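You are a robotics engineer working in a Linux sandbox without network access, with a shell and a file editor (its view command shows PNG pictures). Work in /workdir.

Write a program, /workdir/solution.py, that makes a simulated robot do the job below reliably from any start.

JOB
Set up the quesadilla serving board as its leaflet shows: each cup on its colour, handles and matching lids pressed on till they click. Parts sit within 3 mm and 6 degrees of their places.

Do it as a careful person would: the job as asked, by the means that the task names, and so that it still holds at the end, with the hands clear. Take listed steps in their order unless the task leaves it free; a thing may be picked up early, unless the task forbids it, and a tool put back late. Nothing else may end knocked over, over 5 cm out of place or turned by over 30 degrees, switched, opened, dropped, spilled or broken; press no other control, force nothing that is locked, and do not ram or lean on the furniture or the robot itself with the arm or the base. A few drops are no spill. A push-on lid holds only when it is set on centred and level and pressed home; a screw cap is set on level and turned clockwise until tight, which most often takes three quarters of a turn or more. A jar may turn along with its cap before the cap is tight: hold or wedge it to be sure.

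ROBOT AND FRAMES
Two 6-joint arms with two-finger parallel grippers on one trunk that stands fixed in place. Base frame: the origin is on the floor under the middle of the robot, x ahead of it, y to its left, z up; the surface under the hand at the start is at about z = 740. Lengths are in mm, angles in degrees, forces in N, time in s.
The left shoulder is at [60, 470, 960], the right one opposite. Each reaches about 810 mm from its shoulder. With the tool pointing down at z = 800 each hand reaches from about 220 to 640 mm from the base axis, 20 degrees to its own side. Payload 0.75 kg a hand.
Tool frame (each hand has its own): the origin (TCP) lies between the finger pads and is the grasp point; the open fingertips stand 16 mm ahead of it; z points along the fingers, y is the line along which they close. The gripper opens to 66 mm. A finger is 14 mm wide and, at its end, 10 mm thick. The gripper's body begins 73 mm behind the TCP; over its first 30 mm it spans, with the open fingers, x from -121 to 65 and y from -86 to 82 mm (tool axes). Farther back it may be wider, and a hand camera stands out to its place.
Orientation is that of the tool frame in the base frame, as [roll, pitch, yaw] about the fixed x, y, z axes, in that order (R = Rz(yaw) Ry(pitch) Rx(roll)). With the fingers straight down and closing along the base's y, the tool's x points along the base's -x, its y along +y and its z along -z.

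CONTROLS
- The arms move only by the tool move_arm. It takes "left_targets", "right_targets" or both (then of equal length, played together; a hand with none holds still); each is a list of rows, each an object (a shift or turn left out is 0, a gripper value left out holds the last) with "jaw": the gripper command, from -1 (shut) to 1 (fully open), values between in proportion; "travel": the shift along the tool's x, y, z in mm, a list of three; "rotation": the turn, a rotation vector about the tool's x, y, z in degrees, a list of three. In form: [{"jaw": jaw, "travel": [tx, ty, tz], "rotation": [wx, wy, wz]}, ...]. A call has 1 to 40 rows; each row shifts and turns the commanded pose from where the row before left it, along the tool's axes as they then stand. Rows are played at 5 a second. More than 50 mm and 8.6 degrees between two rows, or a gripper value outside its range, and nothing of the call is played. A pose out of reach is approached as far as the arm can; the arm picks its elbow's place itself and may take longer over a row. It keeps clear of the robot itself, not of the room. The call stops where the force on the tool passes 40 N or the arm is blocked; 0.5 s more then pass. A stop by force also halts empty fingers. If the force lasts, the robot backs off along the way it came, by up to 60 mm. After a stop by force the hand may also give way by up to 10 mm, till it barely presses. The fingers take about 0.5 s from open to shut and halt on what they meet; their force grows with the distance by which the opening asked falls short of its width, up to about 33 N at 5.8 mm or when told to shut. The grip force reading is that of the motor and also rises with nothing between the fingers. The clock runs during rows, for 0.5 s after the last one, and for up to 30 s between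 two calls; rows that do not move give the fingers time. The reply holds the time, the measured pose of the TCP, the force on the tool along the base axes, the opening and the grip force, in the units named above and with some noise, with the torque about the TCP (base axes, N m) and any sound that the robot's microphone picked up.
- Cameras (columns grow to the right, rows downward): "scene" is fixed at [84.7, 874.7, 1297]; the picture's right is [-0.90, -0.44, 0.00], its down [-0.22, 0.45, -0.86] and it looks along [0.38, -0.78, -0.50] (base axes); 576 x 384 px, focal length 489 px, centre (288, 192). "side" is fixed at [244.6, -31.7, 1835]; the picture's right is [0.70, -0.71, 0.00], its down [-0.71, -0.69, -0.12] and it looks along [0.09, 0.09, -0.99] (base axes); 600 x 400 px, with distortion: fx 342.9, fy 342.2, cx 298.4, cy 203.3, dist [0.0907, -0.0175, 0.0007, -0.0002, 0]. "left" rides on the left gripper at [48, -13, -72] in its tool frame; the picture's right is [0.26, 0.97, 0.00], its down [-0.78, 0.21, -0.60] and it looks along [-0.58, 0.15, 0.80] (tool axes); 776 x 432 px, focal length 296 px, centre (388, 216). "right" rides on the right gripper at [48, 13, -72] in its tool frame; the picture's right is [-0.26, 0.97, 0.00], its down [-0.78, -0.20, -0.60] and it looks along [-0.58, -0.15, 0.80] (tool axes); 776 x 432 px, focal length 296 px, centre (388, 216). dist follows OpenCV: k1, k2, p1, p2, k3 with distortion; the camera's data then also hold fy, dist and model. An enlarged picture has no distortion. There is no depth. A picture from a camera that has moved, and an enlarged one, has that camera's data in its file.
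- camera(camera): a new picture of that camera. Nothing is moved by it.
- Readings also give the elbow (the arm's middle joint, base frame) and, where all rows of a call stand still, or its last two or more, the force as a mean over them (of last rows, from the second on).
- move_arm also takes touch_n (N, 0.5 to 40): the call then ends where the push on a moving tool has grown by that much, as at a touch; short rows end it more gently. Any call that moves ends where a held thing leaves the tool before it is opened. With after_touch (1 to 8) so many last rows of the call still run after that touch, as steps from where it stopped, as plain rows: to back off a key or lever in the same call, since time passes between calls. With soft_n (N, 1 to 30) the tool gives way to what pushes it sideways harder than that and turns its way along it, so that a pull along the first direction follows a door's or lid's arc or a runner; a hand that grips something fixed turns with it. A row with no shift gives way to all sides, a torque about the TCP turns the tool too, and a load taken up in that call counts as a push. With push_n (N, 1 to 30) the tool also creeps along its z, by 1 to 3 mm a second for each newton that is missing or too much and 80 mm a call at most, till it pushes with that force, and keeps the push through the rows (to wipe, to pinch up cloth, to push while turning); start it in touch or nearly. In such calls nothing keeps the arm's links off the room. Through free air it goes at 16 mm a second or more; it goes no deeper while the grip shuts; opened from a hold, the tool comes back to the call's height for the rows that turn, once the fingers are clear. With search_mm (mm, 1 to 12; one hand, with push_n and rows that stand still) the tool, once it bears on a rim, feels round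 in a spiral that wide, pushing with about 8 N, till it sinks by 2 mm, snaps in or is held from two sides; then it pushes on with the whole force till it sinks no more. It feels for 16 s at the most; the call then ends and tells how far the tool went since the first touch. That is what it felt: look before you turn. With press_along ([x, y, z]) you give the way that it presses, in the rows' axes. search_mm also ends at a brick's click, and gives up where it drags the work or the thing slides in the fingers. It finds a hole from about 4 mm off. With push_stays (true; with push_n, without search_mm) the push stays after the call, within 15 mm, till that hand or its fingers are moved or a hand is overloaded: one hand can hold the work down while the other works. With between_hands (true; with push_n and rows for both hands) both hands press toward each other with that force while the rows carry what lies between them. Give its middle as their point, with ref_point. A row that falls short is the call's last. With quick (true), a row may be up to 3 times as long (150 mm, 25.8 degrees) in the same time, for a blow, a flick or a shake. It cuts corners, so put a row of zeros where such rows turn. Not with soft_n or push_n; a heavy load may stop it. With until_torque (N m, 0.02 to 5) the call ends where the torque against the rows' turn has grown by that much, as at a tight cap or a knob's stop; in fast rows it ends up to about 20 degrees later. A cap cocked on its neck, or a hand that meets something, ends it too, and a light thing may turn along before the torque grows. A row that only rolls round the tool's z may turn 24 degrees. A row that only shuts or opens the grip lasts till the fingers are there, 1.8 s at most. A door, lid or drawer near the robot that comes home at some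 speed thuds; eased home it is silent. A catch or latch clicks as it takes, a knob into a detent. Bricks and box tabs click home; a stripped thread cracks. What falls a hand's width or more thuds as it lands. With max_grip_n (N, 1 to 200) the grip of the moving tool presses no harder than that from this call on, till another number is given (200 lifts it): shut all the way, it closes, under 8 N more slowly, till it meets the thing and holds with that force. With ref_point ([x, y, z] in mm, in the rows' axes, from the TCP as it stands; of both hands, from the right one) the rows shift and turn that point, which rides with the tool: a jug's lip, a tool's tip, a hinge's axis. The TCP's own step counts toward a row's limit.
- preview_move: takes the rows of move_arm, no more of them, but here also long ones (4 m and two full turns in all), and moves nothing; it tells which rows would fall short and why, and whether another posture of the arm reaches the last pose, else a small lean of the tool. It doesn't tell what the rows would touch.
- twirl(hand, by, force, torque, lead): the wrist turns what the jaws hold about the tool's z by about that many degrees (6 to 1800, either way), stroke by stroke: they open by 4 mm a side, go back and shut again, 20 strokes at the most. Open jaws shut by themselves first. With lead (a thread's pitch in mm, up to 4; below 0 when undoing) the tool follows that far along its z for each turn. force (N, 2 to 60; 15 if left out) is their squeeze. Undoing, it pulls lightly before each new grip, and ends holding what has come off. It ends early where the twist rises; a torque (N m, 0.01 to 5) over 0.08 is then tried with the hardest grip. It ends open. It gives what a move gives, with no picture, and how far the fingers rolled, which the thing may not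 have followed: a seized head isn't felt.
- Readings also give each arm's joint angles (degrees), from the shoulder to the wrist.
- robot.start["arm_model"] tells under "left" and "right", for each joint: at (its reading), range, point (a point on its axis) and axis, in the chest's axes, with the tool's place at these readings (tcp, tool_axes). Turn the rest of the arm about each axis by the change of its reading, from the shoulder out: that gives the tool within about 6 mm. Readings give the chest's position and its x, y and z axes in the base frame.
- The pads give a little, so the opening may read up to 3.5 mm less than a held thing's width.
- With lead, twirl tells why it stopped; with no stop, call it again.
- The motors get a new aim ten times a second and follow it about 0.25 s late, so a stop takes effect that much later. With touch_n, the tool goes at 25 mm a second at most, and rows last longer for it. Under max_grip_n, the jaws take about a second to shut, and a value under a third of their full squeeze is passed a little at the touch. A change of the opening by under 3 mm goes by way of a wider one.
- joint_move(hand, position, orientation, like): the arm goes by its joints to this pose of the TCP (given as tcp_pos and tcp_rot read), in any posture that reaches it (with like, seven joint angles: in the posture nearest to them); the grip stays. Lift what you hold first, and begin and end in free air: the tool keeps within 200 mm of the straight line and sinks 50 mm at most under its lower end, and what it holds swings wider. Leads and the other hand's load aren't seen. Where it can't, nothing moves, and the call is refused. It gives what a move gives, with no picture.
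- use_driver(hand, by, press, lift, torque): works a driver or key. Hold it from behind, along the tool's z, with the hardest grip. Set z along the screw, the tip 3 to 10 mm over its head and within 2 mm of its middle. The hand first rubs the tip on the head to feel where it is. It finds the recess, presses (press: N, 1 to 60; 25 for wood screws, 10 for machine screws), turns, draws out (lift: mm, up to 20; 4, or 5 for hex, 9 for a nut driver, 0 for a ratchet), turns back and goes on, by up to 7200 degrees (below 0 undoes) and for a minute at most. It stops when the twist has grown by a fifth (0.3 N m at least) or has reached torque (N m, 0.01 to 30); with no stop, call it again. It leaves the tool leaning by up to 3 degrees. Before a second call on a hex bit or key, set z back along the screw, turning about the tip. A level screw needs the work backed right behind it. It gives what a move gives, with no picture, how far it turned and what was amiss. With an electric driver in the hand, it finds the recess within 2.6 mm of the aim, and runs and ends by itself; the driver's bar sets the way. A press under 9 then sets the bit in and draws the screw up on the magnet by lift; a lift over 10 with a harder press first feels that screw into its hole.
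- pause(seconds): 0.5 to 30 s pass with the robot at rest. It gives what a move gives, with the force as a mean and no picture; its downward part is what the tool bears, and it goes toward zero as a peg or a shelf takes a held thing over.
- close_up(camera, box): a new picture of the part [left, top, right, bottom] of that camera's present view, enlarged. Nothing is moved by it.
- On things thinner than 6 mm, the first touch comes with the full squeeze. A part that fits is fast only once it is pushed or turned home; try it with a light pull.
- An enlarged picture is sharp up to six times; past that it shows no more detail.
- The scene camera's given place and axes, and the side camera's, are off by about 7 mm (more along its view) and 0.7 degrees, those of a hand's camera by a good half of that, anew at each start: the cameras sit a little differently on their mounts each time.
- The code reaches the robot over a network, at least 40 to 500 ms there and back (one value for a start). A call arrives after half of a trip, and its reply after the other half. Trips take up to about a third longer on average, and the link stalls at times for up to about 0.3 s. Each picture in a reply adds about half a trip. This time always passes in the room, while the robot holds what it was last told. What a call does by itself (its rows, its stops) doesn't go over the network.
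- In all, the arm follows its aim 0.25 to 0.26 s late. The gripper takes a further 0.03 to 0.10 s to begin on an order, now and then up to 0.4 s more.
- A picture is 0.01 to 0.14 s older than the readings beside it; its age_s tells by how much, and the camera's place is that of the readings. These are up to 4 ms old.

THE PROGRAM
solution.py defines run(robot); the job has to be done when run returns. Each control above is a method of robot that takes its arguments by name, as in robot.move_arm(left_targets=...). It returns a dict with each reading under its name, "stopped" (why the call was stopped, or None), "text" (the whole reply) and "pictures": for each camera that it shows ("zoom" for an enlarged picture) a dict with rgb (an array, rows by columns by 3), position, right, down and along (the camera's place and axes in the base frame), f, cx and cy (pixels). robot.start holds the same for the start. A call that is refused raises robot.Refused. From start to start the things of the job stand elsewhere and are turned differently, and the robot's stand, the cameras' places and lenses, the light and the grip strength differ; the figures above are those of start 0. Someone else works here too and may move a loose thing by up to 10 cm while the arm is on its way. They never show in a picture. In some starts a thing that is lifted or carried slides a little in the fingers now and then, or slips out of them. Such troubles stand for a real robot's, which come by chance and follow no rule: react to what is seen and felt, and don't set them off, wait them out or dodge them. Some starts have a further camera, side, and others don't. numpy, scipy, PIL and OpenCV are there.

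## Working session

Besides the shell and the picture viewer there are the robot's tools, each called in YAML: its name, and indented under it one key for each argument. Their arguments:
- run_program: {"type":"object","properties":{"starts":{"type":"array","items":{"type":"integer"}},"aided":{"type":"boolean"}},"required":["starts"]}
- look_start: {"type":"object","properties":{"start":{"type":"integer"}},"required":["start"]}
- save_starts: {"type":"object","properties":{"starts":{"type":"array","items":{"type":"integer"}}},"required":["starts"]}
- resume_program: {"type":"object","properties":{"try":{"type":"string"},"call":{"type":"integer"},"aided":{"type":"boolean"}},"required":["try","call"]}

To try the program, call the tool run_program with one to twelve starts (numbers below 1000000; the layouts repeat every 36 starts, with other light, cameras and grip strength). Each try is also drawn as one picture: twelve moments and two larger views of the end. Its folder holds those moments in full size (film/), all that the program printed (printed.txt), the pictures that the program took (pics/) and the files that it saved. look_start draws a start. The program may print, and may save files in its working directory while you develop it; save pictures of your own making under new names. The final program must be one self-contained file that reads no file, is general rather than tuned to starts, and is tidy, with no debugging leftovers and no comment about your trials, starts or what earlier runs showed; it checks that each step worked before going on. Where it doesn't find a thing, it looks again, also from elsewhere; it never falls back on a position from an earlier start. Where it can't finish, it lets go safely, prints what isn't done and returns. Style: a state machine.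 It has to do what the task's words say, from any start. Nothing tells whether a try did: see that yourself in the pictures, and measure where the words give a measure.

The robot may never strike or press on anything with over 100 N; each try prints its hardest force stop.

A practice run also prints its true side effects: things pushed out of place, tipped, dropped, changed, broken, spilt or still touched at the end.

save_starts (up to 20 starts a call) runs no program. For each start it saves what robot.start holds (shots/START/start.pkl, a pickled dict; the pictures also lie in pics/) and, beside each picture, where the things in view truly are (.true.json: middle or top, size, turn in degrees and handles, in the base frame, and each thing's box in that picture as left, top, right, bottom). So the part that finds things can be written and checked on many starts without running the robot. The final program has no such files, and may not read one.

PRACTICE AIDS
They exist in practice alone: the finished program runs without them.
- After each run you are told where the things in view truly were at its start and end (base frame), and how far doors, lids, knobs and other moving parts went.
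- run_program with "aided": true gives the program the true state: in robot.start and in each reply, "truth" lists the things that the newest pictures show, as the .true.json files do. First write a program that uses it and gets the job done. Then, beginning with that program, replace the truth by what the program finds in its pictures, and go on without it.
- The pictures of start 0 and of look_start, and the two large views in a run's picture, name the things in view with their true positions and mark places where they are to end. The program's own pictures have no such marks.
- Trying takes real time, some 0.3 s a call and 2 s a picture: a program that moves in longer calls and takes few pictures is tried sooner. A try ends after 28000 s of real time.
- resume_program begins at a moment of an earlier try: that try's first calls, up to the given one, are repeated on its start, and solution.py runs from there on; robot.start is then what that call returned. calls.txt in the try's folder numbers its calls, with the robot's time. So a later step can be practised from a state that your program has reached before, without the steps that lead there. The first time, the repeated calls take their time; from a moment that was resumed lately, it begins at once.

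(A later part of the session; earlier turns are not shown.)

```bash
cd /workdir/dev; wc -l p[0-9]_*.py; cat p1_geom.py p2_shapes.py
```

```text
  452 p1_geom.py
  150 p2_shapes.py
  205 p3_seeing.py
  225 p4_arm.py
  122 p5_plan.py
   84 p6_world.py
  504 p7_job.py
 1742 total
import collections
import enum
import functools
import re

import cv2
import numpy as np
from scipy.optimize import least_squares
from scipy.spatial import ConvexHull
from scipy.spatial.transform import Rotation

# ---------------------------------------------------------------- geometry (mm, degrees)

RAD = np.pi / 180
GRAIN = 0.75
UP = np.array([0.0, 0.0, 1.0])
DOWN = np.diag([-1.0, 1.0, -1.0])


def rot(vector):
    return Rotation.from_rotvec(np.asarray(vector, float) * RAD).as_matrix()


def rotvec(R):
    return Rotation.from_matrix(R[..., :3, :3]).as_rotvec() / RAD


def turn(axis, angle):
    """The 4x4 turn about coordinate axis 0, 1 or 2."""
    T, c, s = np.eye(4), np.cos(angle * RAD), np.sin(angle * RAD)
    i, j = (axis + 1) % 3, (axis + 2) % 3
    T[i, i], T[i, j], T[j, i], T[j, j] = c, -s, s, c
    return T


def pose(R=None, p=(0, 0, 0)):
    T = np.eye(4)
    if R is not None:
        T[:3, :3] = R
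    T[:3, 3] = p
    return T


def shift(x=0.0, y=0.0, z=0.0):
    return pose(None, (x, y, z))


def flat(x, y, z, yaw=0.0):
    return shift(x, y, z) @ turn(2, yaw)


def inv(T):
    return pose(T[:3, :3].T, -T[:3, :3].T @ T[:3, 3])


def apply(T, points):
    return np.asarray(points, float) @ T[:3, :3].T + T[:3, 3]


def nudge(T, d):
    """T shifted by d[:3] and turned by d[3:], both in its own axes."""
    return T @ pose(rot(d[3:]), d[:3])


def offset(A, B):
    """The nudge that takes A to B."""
    D = inv(A) @ B
    return np.r_[D[:3, 3], rotvec(D)]


def yaw_of(T):
    return np.arctan2(T[1, 0], T[0, 0]) / RAD


def lean_of(T):
    return np.arccos(np.clip(T[2, 2], -1, 1)) / RAD


def norm(v):
    return float(np.linalg.norm(v))


def apart(A, B):
    return norm((A - B)[:2, 3])


def unit(v):
    return v / (np.linalg.norm(v, axis=-1, keepdims=True) + 1e-12)


# ---------------------------------------------------------------- arm kinematics

HANDS = ("left", "right")
SIDE = {"left": 1, "right": -1}
SHOULDER = {hand: np.array([60.0, 470.0 * SIDE[hand], 960.0]) for hand in HANDS}
UPPER_ARM, FOREARM, HAND_LENGTH = 305.85, 300.0, 199.7
REACH = 597.0


def forward(hand, q):
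    T = pose(None, SHOULDER[hand]) @ turn(2, q[0]) @ turn(1, q[1]) @ shift(UPPER_ARM)
    T = T @ turn(1, q[2]) @ shift(FOREARM) @ turn(0, q[3]) @ turn(1, q[4]) @ turn(0, q[5])
    return T @ shift(HAND_LENGTH) @ turn(1, 90)


def wrist(hand, T):
    """The wrist's centre, seen from the shoulder."""
    return T[..., :3, 3] - HAND_LENGTH * T[..., :3, 2] - SHOULDER[hand]


def inverse(hand, T):
    w = wrist(hand, T)
    cos = np.clip((w @ w - UPPER_ARM ** 2 - FOREARM ** 2) / (2 * UPPER_ARM * FOREARM), -1, 1)
    elbow = np.arccos(cos)
    pitch = -np.arctan2(w[2], norm(w[:2])) - np.arctan2(FOREARM * np.sin(elbow), UPPER_ARM + FOREARM * cos)
    q = np.array([np.arctan2(w[1], w[0]), pitch, elbow]) / RAD
    M = (turn(2, q[0]) @ turn(1, q[1] + q[2])).T @ pose(T[:3, :3]) @ turn(1, -90)
    rest = [np.arctan2(M[1, 0], -M[2, 0]), np.arccos(np.clip(M[0, 0], -1, 1)), np.arctan2(M[0, 1], M[0, 2])]
    return np.r_[q, np.array(rest) / RAD]


def nominal_mount(hand):
    """The hand camera's frame (right, down, along) in the tool frame, before calibration."""
    s = SIDE[hand]
    U, _, V = np.linalg.svd([[0.256 * s, -0.7757, -0.5768], [0.9667, 0.2054 * s, 0.1528 * s], [0, -0.5966, 0.8024]])
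    return pose(U @ V, (48.2, -12.8 * s, -72.6))


# ---------------------------------------------------------------- shapes

class Solid:
    """A convex piece: its corners, its planes, and samples along its edges."""

    def __init__(self, points, step=2.0, drawn=True):
        points = np.asarray(points, float)
        hull = ConvexHull(points)
        self.corners = points[hull.vertices]
        self.planes = np.unique(hull.equations.round(4), axis=0)
        self.centre = (self.corners.min(0) + self.corners.max(0)) / 2
        self.radius = np.linalg.norm(self.corners - self.centre, axis=1).max()
        rows = []
        for i, facet in enumerate(hull.simplices if drawn else []):
            for k, j in enumerate(hull.neighbors[i]):
                n1, n2 = hull.equations[i, :3], hull.equations[j, :3]
                if j > i and n1 @ n2 < 0.9995:
                    a, b = points[np.delete(facet, k)]
                    count = max(1, round(norm(b - a) / step))
                    rows += [np.r_[a + (b - a) * (m + 0.5) / count, unit(b - a), n1, n2, norm(b - a) / count / step]
                             for m in range(count)]
        self.edges = np.array(rows).reshape(-1, 13)
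        self.struts = points[np.vstack([hull.simplices[:, :2], hull.simplices[:, 1:], hull.simplices[:, ::2]])]

    def depth(self, points):
        """How far each point lies outside (negative: inside), by the nearest plane."""
        return (points @ self.planes[:, :3].T + self.planes[:, 3]).max(1)

    def hides(self, eye, points, margin):
        """Which points are hidden from the eye by this piece, grown by the margin."""
        rays = points - eye
        along = np.clip(rays @ (self.centre - eye) / (rays * rays).sum(1), 0, 1)
        near = np.linalg.norm(eye + along[:, None] * rays - self.centre, axis=1) < self.radius + margin + 1
        if near.any():
            start = self.planes[:, :3] @ eye + self.planes[:, 3] - margin
            slope = rays[near] @ self.planes[:, :3].T
            t = -start / np.where(np.abs(slope) < 1e-9, 1e-9, slope)
            enter = np.where(slope < 0, t, 0).max(1)
            near[near] = enter < np.where(slope >= 0, t, 1).min(1).clip(None, 1)
        return near


def box(x0, x1, y0, y1, z0, z1):
    return np.array([(x, y, z) for x in (x0, x1) for y in (y0, y1) for z in (z0, z1)], float)


def ring(radius, count):
    a = np.arange(count) * 2 * np.pi / count
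    return np.c_[radius * np.cos(a), radius * np.sin(a), 0 * a]


def lathe(profile, sides=32, x=0.0, y=0.0):
    a = np.arange(sides) * 2 * np.pi / sides
    grow = 2 / (1 + np.cos(np.pi / sides))
    return np.vstack([np.c_[x + r * grow * np.cos(a), y + r * grow * np.sin(a), z + 0 * a] for r, z in profile])


def slab(outline, thickness):
    """An outline in the x-z plane, thickened along y."""
    return np.array([(x, y, z) for x, z in outline for y in (-thickness / 2, thickness / 2)], float)


def loop(points, step, contrast=(0, 0, 0), weight=1.0, trim=0.0):
    """Marks along a closed outline on a level face: place, tangent, inward way, contrast, weight."""
    points, rows = np.asarray(points, float), []
    for a, b in zip(points, np.roll(points, -1, 0)):
        length, t = norm(b - a), unit(b - a)
        count = max(1, round((length - 2 * trim) / step))
        rows += [np.r_[a + t * (trim + (length - 2 * trim) * (m + 0.5) / count), t, np.cross(UP, t), contrast, weight]
                 for m in range(count)]
    return np.array(rows)


def circle(x, y, z, r, step, contrast=(0, 0, 0), weight=1.0):
    sides = max(8, round(2 * np.pi * r / step))
    a = np.arange(sides) * 2 * np.pi / sides
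    r = r / np.cos(np.pi / sides)
    return loop(np.c_[x + r * np.cos(a), y + r * np.sin(a), z + 0 * a], 1e3, contrast, weight)


class Shape:
    """Convex pieces with drawn marks on them. The contrast of an edge is the way in which the
    colour features change when going inward across it; all zero if that isn't known."""

    def __init__(self, solids, marks=(), contrast=(0, 0, 0), crease=0.5):
        self.solids, self.contrast, self.crease = solids, np.array(contrast, float), crease
        self.marks = np.vstack(marks) if len(marks) else np.zeros((0, 13))
        self.corners = np.vstack([s.corners for s in solids])

    def skin(self):
        """Points on the surface, about 3 mm apart along the edges."""
        points = np.vstack([np.linspace(a, b, 2 + int(norm(b - a) / 3)) for s in self.solids for a, b in s.struts])
        return points[np.unique(np.floor(points / 3), axis=0, return_index=True)[1]]

    def hides(self, eye, points, margin):
        hidden = np.zeros(len(points), bool)
        for solid in self.solids:
            hidden |= solid.hides(eye, points, margin)
        return hidden

    def seen_marks(self, eye):
        marks = self.marks[self.marks[:, 2] < eye[2]]
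        return marks[~self.hides(eye, marks[:, :3], -0.3)]

    def outline(self, eye):
        """All edge samples that can be seen from the eye, in the form of marks."""
        found = [self.seen_marks(eye)]
        for solid in self.solids:
            E = solid.edges
            front1, front2 = (((eye - E[:, :3]) * E[:, k:k + 3]).sum(1) > 0 for k in (6, 9))
            rim = front1 != front2
            keep = rim | (front1 & front2 & ((E[:, 6:9] * E[:, 9:12]).sum(1) < 0.6) & (self.crease > 0))
            E, rim = E[keep], rim[keep]
            seen, backed = np.ones(len(E), bool), np.zeros(len(E), bool)
            beyond = E[:, :3] + 100 * unit(E[:, :3] - eye)
            for other in self.solids:
                if other is not solid and len(E):
                    seen &= ~other.hides(eye, E[:, :3], 0.2)
                    backed |= other.hides(eye, beyond, 0.0)
            free = rim & ~backed
            marks = np.c_[E[:, :6], -(E[:, 6:9] + E[:, 9:12]), free[:, None] * self.contrast,
                          E[:, 12] * np.where(free, 1.0, self.crease)]
            found.append(marks[seen & (marks[:, 12] > 0)])
        return np.vstack(found)


class Group:
    """Shapes that stand fixed to each other, each with its pose in the group's frame. The first counts most."""

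    def __init__(self, members):
        self.members = members
        self.corners = np.vstack([apply(T, shape.corners) for shape, T in members])

    def outline(self, eye):
        found = []
        for i, (shape, T) in enumerate(self.members):
            marks = shape.outline(apply(inv(T), eye))
            marks = np.c_[apply(T, marks[:, :3]), marks[:, 3:6] @ T[:3, :3].T, marks[:, 6:9] @ T[:3, :3].T, marks[:, 9:]]
            found.append(np.c_[marks[:, :12], marks[:, 12] * (0.4 if i else 1), np.full(len(marks), i)])
        marks = np.vstack(found)
        for i, (shape, T) in enumerate(self.members):
            back = inv(T)
            marks = marks[~shape.hides(apply(back, eye), apply(back, marks[:, :3]), 0.3) | (marks[:, 13] == i)]
        return marks[:, :13]


# ---------------------------------------------------------------- pictures and model fitting

def camera_frame(picture):
    U, _, V = np.linalg.svd(np.array([picture["right"], picture["down"], picture["along"]]).T)
    return pose(U @ V, picture["position"])


class View:
    """A picture with its camera frame and its colour features (brightness, redness, yellowness)."""

    def __init__(self, picture, frame, blockers=()):
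        self.frame, self.blockers = frame, list(blockers)
        self.f, self.centre = picture["f"], np.array([picture["cx"], picture["cy"]]) - 0.5
        rgb = picture["rgb"].astype(np.float32)
        self.size = np.array(rgb.shape[1::-1])
        self.rgb = rgb / max(np.percentile(rgb[::4, ::4].mean(2), 88), 8.0)
        log = np.log(self.rgb + 0.06)
        light = 2 * np.sqrt(self.rgb @ np.float32([0.3, 0.59, 0.11]) + 0.01)
        self.features = np.dstack([light, 0.7 * (log[..., 0] - log[..., 1]), 0.7 * (log[..., 1] - log[..., 2])])
        self.blurred, self.classes = {}, {}

    @property
    def eye(self):
        return self.frame[:3, 3]

    def smooth(self, sigma):
        sigma = round(sigma * 5) / 5
        if sigma not in self.blurred:
            self.blurred[sigma] = cv2.GaussianBlur(self.features, (0, 0), sigma)
        return self.blurred[sigma]

    def free(self):
        """The pixels that no blocker covers."""
        mask = np.ones(self.size[::-1], np.uint8)
        for shape, T in self.blockers:
            for solid in shape.solids:
                corners = apply(T, solid.corners)
                if ((corners - self.eye) @ self.frame[:3, 2]).max() > 0:
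                    hull = cv2.convexHull(self.project(corners).clip(-3e4, 3e4).astype(np.int32))
                    cv2.fillConvexPoly(mask, hull, 0)
        return cv2.erode(mask, np.ones((7, 7)))

    def project(self, points):
        X = apply(inv(self.frame), points)
        return self.centre + self.f * X[..., :2] / np.maximum(X[..., 2:], 1.0)

    def cast(self, pixels, z):
        """Where the rays through the pixels meet the level plane at height z."""
        pixels = np.asarray(pixels, float)
        rays = np.c_[(pixels - self.centre) / self.f, np.ones(len(pixels))] @ self.frame[:3, :3].T
        return self.eye + rays * ((z - self.eye[2]) / np.minimum(rays[:, 2], -1e-3))[:, None]

    def sees(self, points, blockers=(), margin=1.5):
        uv = self.project(points)
        seen = ((uv > 3) & (uv < self.size - 4)).all(1) & ((points - self.eye) @ self.frame[:3, 2] > 15)
        for shape, T in self.blockers + list(blockers):
            if seen.any():
                back = inv(T)
                seen[seen] = ~shape.hides(apply(back, self.eye), apply(back, points[seen]), margin)
        return seen

    def sample(self, pixels, sigma=0.6):
        return cv2.remap(self.smooth(sigma), np.atleast_3d(pixels).astype(np.float32), None, cv2.INTER_LINEAR,
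                         borderMode=cv2.BORDER_REPLICATE)


class Edges:
    """The edges that a shape at a pose should show in a view, and how they move when it is nudged.
    They are measured in grains: pixels, or more than that where a pixel is finer than the shapes are true."""

    def __init__(self, view, shape, T, blockers):
        marks = shape.outline(apply(inv(T), view.eye))
        self.total = marks[:, 12].sum()
        marks = marks[view.sees(apply(T, marks[:, :3]), blockers)]
        self.view, self.marks, self.contrast = view, marks, marks[:, 9:12]
        M = inv(view.frame) @ T
        X, R = apply(M, marks[:, :3]), M[:3, :3]
        self.uv = view.centre + view.f * X[:, :2] / X[:, 2:]
        tangent = marks[:, 3:6] @ R.T
        tangent = tangent[:, :2] - X[:, :2] / X[:, 2:] * tangent[:, 2:]
        self.weight = marks[:, 12] * np.clip(1.5 * np.linalg.norm(tangent, axis=1), 0, 1)
        self.tangent = unit(tangent)
        normal = self.tangent[:, ::-1] * (1, -1)
        slope = np.c_[normal, -(normal * X[:, :2]).sum(1) / X[:, 2]] * (view.f / X[:, 2:]) @ R
        inward = np.where((slope * marks[:, 6:9]).sum(1) < 0, -1.0, 1.0)[:, None]
        grain = np.clip(GRAIN * view.f / X[:, 2:], 1, 2.4)
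        self.normal, slope = normal * inward * grain, slope * inward / grain
        self.tangent, self.blur = self.tangent * grain, 0.6 * np.median(grain) if len(X) else 0.6
        self.jacobian = np.c_[slope, np.cross(marks[:, :3], slope) * RAD]

    def responses(self, half, step):
        """Edge strength along each sample's normal, at 2 * half + 1 places."""
        k = np.arange(-half - 1, half + 2) * step
        line = self.uv[:, None] + k[None, :, None] * self.normal[:, None]
        along = 1.3 * step * self.tangent[:, None]
        values = sum(self.view.sample(line + s * along, self.blur * step) for s in (-1, 0, 1)) / 3
        change = (values[:, 2:] - values[:, :-2]) / 2
        strength = np.linalg.norm(change, axis=2)
        signed = (change * self.contrast[:, None]).sum(2)
        known = self.contrast.any(1)[:, None]
        inside = ((line > 0) & (line < self.view.size - 1)).all(2)[:, 1:-1]
        return np.where(known, np.sqrt(np.clip(signed, 0, None) * strength), strength) * inside


class Fit:
    """A fitted pose with its support (share of the seen edges found) and its information matrix."""

    def __init__(self, T, support=0.0, seen=0.0, share=0.0, information=None):
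        self.T, self.support, self.seen, self.share = T, support, seen, share
        self.information = np.zeros((6, 6)) if information is None else information


def search(edges, spread, start, rng):
    """The best nudge (in standard deviations) over whole response profiles, by cross-entropy search."""
    moves = np.hstack([e.jacobian.T for e in edges]).T @ spread
    step = float(np.clip(np.percentile(np.linalg.norm(moves, axis=1), 80) / 8, 1.0, 6.0))
    half = 30
    table = np.vstack([e.responses(half, step) for e in edges])
    table = table / (table + 0.04)
    table = (table - table.mean(1, keepdims=True)) * np.concatenate([e.weight for e in edges])[:, None]
    table[:, [0, -1]] = 0
    pick = rng.permutation(len(table))[:350]
    table, moves = table[pick].astype(np.float32), (moves[pick] / step).astype(np.float32)
    rows = np.arange(len(table)) * table.shape[1]
    scale = np.abs(table).max(1).sum() + 1e-6

    def score(z):
        index = np.clip(z.astype(np.float32) @ moves.T + (half + 0.5), 0, 2 * half).astype(np.int32)
        return table.ravel()[index + rows].sum(1) / scale - 0.006 * ((z + start) ** 2).sum(1)

    n = spread.shape[1]
    z = np.vstack([np.zeros(n), rng.normal(size=(4000, n)) * rng.choice([0.4, 0.9, 1.4], (4000, 1)) - start])
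    for width in (0.35, 0.2, 0.12, 0.07, 0.04):
        elite = z[np.argsort(-score(z))[:24]]
        z = np.vstack([elite, np.repeat(elite, 30, 0) + rng.normal(size=(720, n)) * width])
    return z[np.argmax(score(z))], step


def track(views, shape, T, sigma, blockers=(), coarse=True):
    """Fits a shape to one or more views. sigma holds the prior's standard deviations of a nudge
    of T, or is a matrix whose columns are such nudges."""
    sigma = np.asarray(sigma, float)
    spread = np.diag(sigma)[:, sigma > 0] if sigma.ndim == 1 else sigma
    z, rng, step = np.zeros(spread.shape[1]), np.random.default_rng(0), 1.0

    def edges_now():
        found = [Edges(view, shape, nudge(T, spread @ z), blockers) for view in views]
        return [e for e in found if len(e.uv)]

    for narrow in (1.0, 0.35) if coarse else ():
        edges = edges_now()
        if sum(len(e.uv) for e in edges) < 8:
            return Fit(T)
        dz, step = search(edges, spread * narrow, z * (narrow == 1), rng)
        z = z + dz * narrow
    for half, step in ((4, min(max(step, 1.5), 3.0)), (4, 1.0), (3, 1.0)):
        edges = edges_now()
        if sum(len(e.uv) for e in edges) < 8:
            return Fit(T)
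        table = np.vstack([e.responses(half, step) for e in edges])
        rows = np.arange(len(table))
        peak = (table * np.exp(-0.5 * (np.arange(-half, half + 1) / half) ** 2))[:, 1:-1].argmax(1) + 1
        a, b, c = table[rows, peak - 1], table[rows, peak], table[rows, peak + 1]
        found = (peak - half + np.clip((a - c) / (2 * (a - 2 * b + c) - 1e-9), -1, 1)) * step
        weight = np.concatenate([e.weight for e in edges])
        quality = b ** 2 / (b ** 2 + 0.02 ** 2) * (b > 0.9 * np.maximum(a, c))
        J = np.vstack([e.jacobian for e in edges])
        A, dz = J @ spread, 0 * z
        for _ in range(6):
            agree = quality / (1 + ((found - A @ dz) / (0.45 * half * step)) ** 2) ** 2
            w = weight * agree * min(1.0, 60 / weight.sum())
            dz = np.linalg.solve(A.T @ (A * w[:, None]) + np.eye(len(z)), A.T @ (w * found) - z)
        z = z + dz
    seen = sum(e.marks[:, 12].sum() for e in edges)
    return Fit(nudge(T, spread @ z), float(weight @ agree / weight.sum()), float(weight.sum()),
               float(seen / sum(e.total for e in edges)), J.T @ (J * w[:, None]))


# ---------------------------------------------------------------- the things of the job

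TABLE_Z, BOARD_Z = 740.0, 764.0
SLOTS = [-112.0 + 29 * k for k in range(5)]
WELL_U, HOLE_U, PEG_U, PEG_V = 54.0, 105.0, 143.0, 36.0
LANES = {"red": -63.0, "white": 0.0, "green": 63.0}
DARKER = (-1, 0, 0)
TINT = {"red": (0, 1, 0), "white": (0.7, -0.5, -0.5), "green": (0, -1, 0)}


def rectangle(x0, x1, y0, y1, z=0.0):
    return [(x0, y0, z), (x1, y0, z), (x1, y1, z), (x0, y1, z)]


class BoardShape(Shape):
    """The board, with its origin in the middle of its top and x toward the wells."""

    def __init__(self):
        marks = [loop(rectangle(u - 3.6, u + 3.6, -25.6, 25.6), 3, DARKER, trim=1) for u in SLOTS]
        for colour, v in LANES.items():
            marks += [circle(WELL_U, v, -9.6, 14, 3, TINT[colour]), circle(WELL_U, v, 0, 24, 4, DARKER, 0.4),
                      circle(HOLE_U, v, 0, 4.8, 2, DARKER)]
        marks.append(loop(rectangle(-160, 160, -100, 100), 6, DARKER, 0.5, trim=2))
        super().__init__([Solid(box(-160, 160, -100, 100, -24, 0), drawn=False)], marks)

    def seen_marks(self, eye):
        place, inward = self.marks[:, :3], self.marks[:, 6:9]
        at_top = place + (eye - place) * (place[:, 2:] / (place[:, 2:] - eye[2]))
        sunk = (place[:, 2] < 0) & (np.linalg.norm((at_top - place - 14 * inward)[:, :2], axis=1) > 22.5)
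        facing = ((eye - place) * inward).sum(1) < 0
        near_side = (self.marks[:, 12] == 0.5) & facing
        return self.marks[~(sunk | near_side)]


def cup_shape(colour):
    wall, rim = lathe([(20.2, 0), (23.4, 18), (25.2, 31.8)]), lathe([(26, 31.8), (26, 32.7), (25.1, 33.6)])
    return Shape([Solid(wall, drawn=False), Solid(rim)], [circle(0, 0, 33.6, 22.8, 2, weight=0.7)], TINT[colour], 0.8)


def lid_shape(colour):
    return Shape([Solid(lathe([(26.7, 5), (26.7, 8.1), (26, 8.8)])), Solid(lathe([(7.4, 8.8), (7.4, 21.6)], 16), 1.5),
                  Solid(lathe([(8.3, 21.6), (8.3, 23.5), (7.3, 24.5)], 16), 1.5)], contrast=TINT[colour], crease=0.3)


def rounded(x, z, radius, count=5):
    """A quarter circle that rounds the corner at (x, z)."""
    return [(x - radius + radius * np.cos(a), z - radius + radius * np.sin(a)) for a in np.linspace(0, np.pi / 2, count)]


def handle_shape():
    bar = np.vstack([box(-49.7 + 6.9 - y, 49.7 - 6.9 + y, -y, y, 32.3 - z, 32.3 + z) for y, z in rounded(6.9, 5.8, 3.5, 3)])
    posts = [Solid(lathe([(7.9, 0), (7.9, 26.5)], 16, x)) for x in (-PEG_V, PEG_V)]
    return Shape([Solid(bar)] + posts, contrast=DARKER, crease=0)


def divider_shape():
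    plate = [(side * x, z) for side in (1, -1) for x, z in rounded(41, 45.8, 8) + [(41, 12)]]
    return Shape([Solid(slab(plate, 5.8)), Solid(box(-25, 25, -2.9, 2.9, 0, 12))], crease=0.7)


def spoon_shape():
    dish = [np.insert(ring(k, 24)[:, :2] * (11.2, 16.1) + (0, 68.5), 1, y, axis=1)
            for k, y in ((1, -2.45), (0.945, -0.2), (0.66, 1.8), (0.35, 2.75))]
    return Shape([Solid(lathe([(3.9, 0), (3.9, 55.6)], 12), 2.5), Solid(np.vstack(dish), 1.2)], crease=0.1)


def quesadilla_shape():
    arc = ring(1, 32)[:17, :2] * (51.5, 50)
    filling = [np.r_[a[0] + t * (b - a)[0], side * 4.7, a[1] + t * (b - a)[1], np.insert(unit(b - a), 1, 0), 0, -side, 0, 0, 0, 1, 1]
               for side in (1, -1) for a, b in zip(arc, arc[1:]) for t in (1 / 6, 3 / 6, 5 / 6)]
    return Shape([Solid(slab(arc, 14.8))], [np.array(filling)], crease=0)


FINGER_WEDGE = np.array([(x, y, 16.0) for x in (8.2, -1.7) for y in (0.1, 1.95)]
                        + [(x, y, -36.4) for x in (18.65, -20.7) for y in (5.4, 25.0)])
FINGER_ROOT = np.array([(x, y, z) for x, z, y0, y1 in ((18, -36, 5, 25), (-21, -36, 5, 25), (25, -46, 6, 30),
                                                       (28, -58, 6, 32), (25, -75, 6, 34), (-32, -60, 6, 32),
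                                                       (-32, -75, 6, 34)) for y in (y0, y1)], float)
FINGERTIP = np.array([3.3, 0.0, 16.0])
FINGER = [Solid(FINGER_WEDGE), Solid(FINGER_ROOT)]
HAND_BODY = [Solid(box(*sides), drawn=False) for sides in ((-122, -30, -28, 28, -140, -92), (-32, 32, -86, 86, -115, -73),
                                                           (30, 66, -32, 32, -105, -68), (-45, 45, -45, 45, -230, -110))]


@functools.lru_cache(maxsize=None)
def fingers(opening, drawn=False):
    return Shape([Solid((piece + (0, opening / 2, 0)) * (1, side, 1), 1.0, drawn and piece is FINGER_WEDGE)
                  for side in (1, -1) for piece in (FINGER_WEDGE, FINGER_ROOT)], contrast=DARKER, crease=0)


class Kind:
    """A sort of part. Its origin is the middle of its foot, and x is its long axis. It is gripped across y
    at grip_z, where it is so wide, with the jaws open by spare more; it enters its seat by depth."""

    def __init__(self, name, shape, colour=None, width=0.0, grip_z=0.0, spare=0.0, squeeze=0.0, depth=0.0, round_=False):
        self.name, self.shape, self.colour, self.round = name, shape, colour, round_
        self.title, self.clicks = f"{colour} {name}" if round_ else name, name in ("handle", "lid")
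        self.width, self.grip_z, self.spare, self.squeeze, self.depth = width, grip_z, spare, squeeze, depth
        self.height = shape.corners[:, 2].max()
        self.turns = range(0, 360, 15) if round_ else (0, 180)
        self.leans = sorted(range(0 if round_ or name == "spoon" else -56, 57, 8), key=abs)


BOARD = Kind("board", BoardShape())
RACK = Kind("rack", Shape([Solid(box(-72.4, 72.4, -96.5, 48.7, 0, 18))], crease=0.7), "grey")
HANDLE = Kind("handle", handle_shape(), "black", 14, 33, 18, 200, 10)
DIVIDER = Kind("divider", divider_shape(), None, 6, 35, 12, 200, 12)
SPOON = Kind("spoon", spoon_shape(), None, 7, 46, 14, 200, 14)
QUESADILLA = Kind("quesadilla", quesadilla_shape(), "orange", 15, 44, 10, 15, 34)
CUPS = {c: Kind("cup", cup_shape(c), c, 52, 29, 14, 20, 9, True) for c in LANES}
LIDS = {c: Kind("lid", lid_shape(c), c, 16, 19, 18, 200, 5, True) for c in LANES}
RACK_SEATS = ([(DIVIDER, flat(30 * k - 60, 0, 6, 90)) for k in range(5)]
              + [(SPOON, flat(50 * k - 50, -80, 4)) for k in range(3)])
LEAFLET_STEPS = [
    [(HANDLE, flat(u, 0, 0, 90)) for u in (-PEG_U, PEG_U)],
    [(DIVIDER, flat(u, 0, -12, 90)) for u in SLOTS],
    [(CUPS[c], flat(WELL_U, v, -9)) for c, v in LANES.items()],
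    [(LIDS[c], flat(WELL_U, v, 19.5)) for c, v in LANES.items()],
    [(SPOON, flat(HOLE_U, v, -14)) for v in LANES.values()],
    [(QUESADILLA, flat(u + 14.5, 0, 0, 90)) for u in SLOTS[:4]],
]


class Thing:
    """Something in the room. If it stands in a carrier (the board, the rack or a hand), it moves with that."""

    def __init__(self, kind, local=None, carrier=None):
        self.kind, self.local, self.carrier = kind, local, carrier

    @property
    def located(self):
        return self.local is not None and (self.carrier is None or self.carrier.located)

    @property
    def T(self):
        return self.carrier.T @ self.local if self.carrier else self.local

    def put(self, T, carrier=None):
        self.carrier, self.local = carrier, inv(carrier.T) @ T if carrier else T


class Seat(Thing):
    """A place for a part, which it enters by depth. One that belongs to no step of the leaflet is a stop on the way."""

    def __init__(self, kind, local, carrier, depth=0.0, step=None):
        super().__init__(kind, local, carrier)
        self.depth, self.step = depth, step
        self.part, self.tries, self.correction = None, 0, 0.0
```

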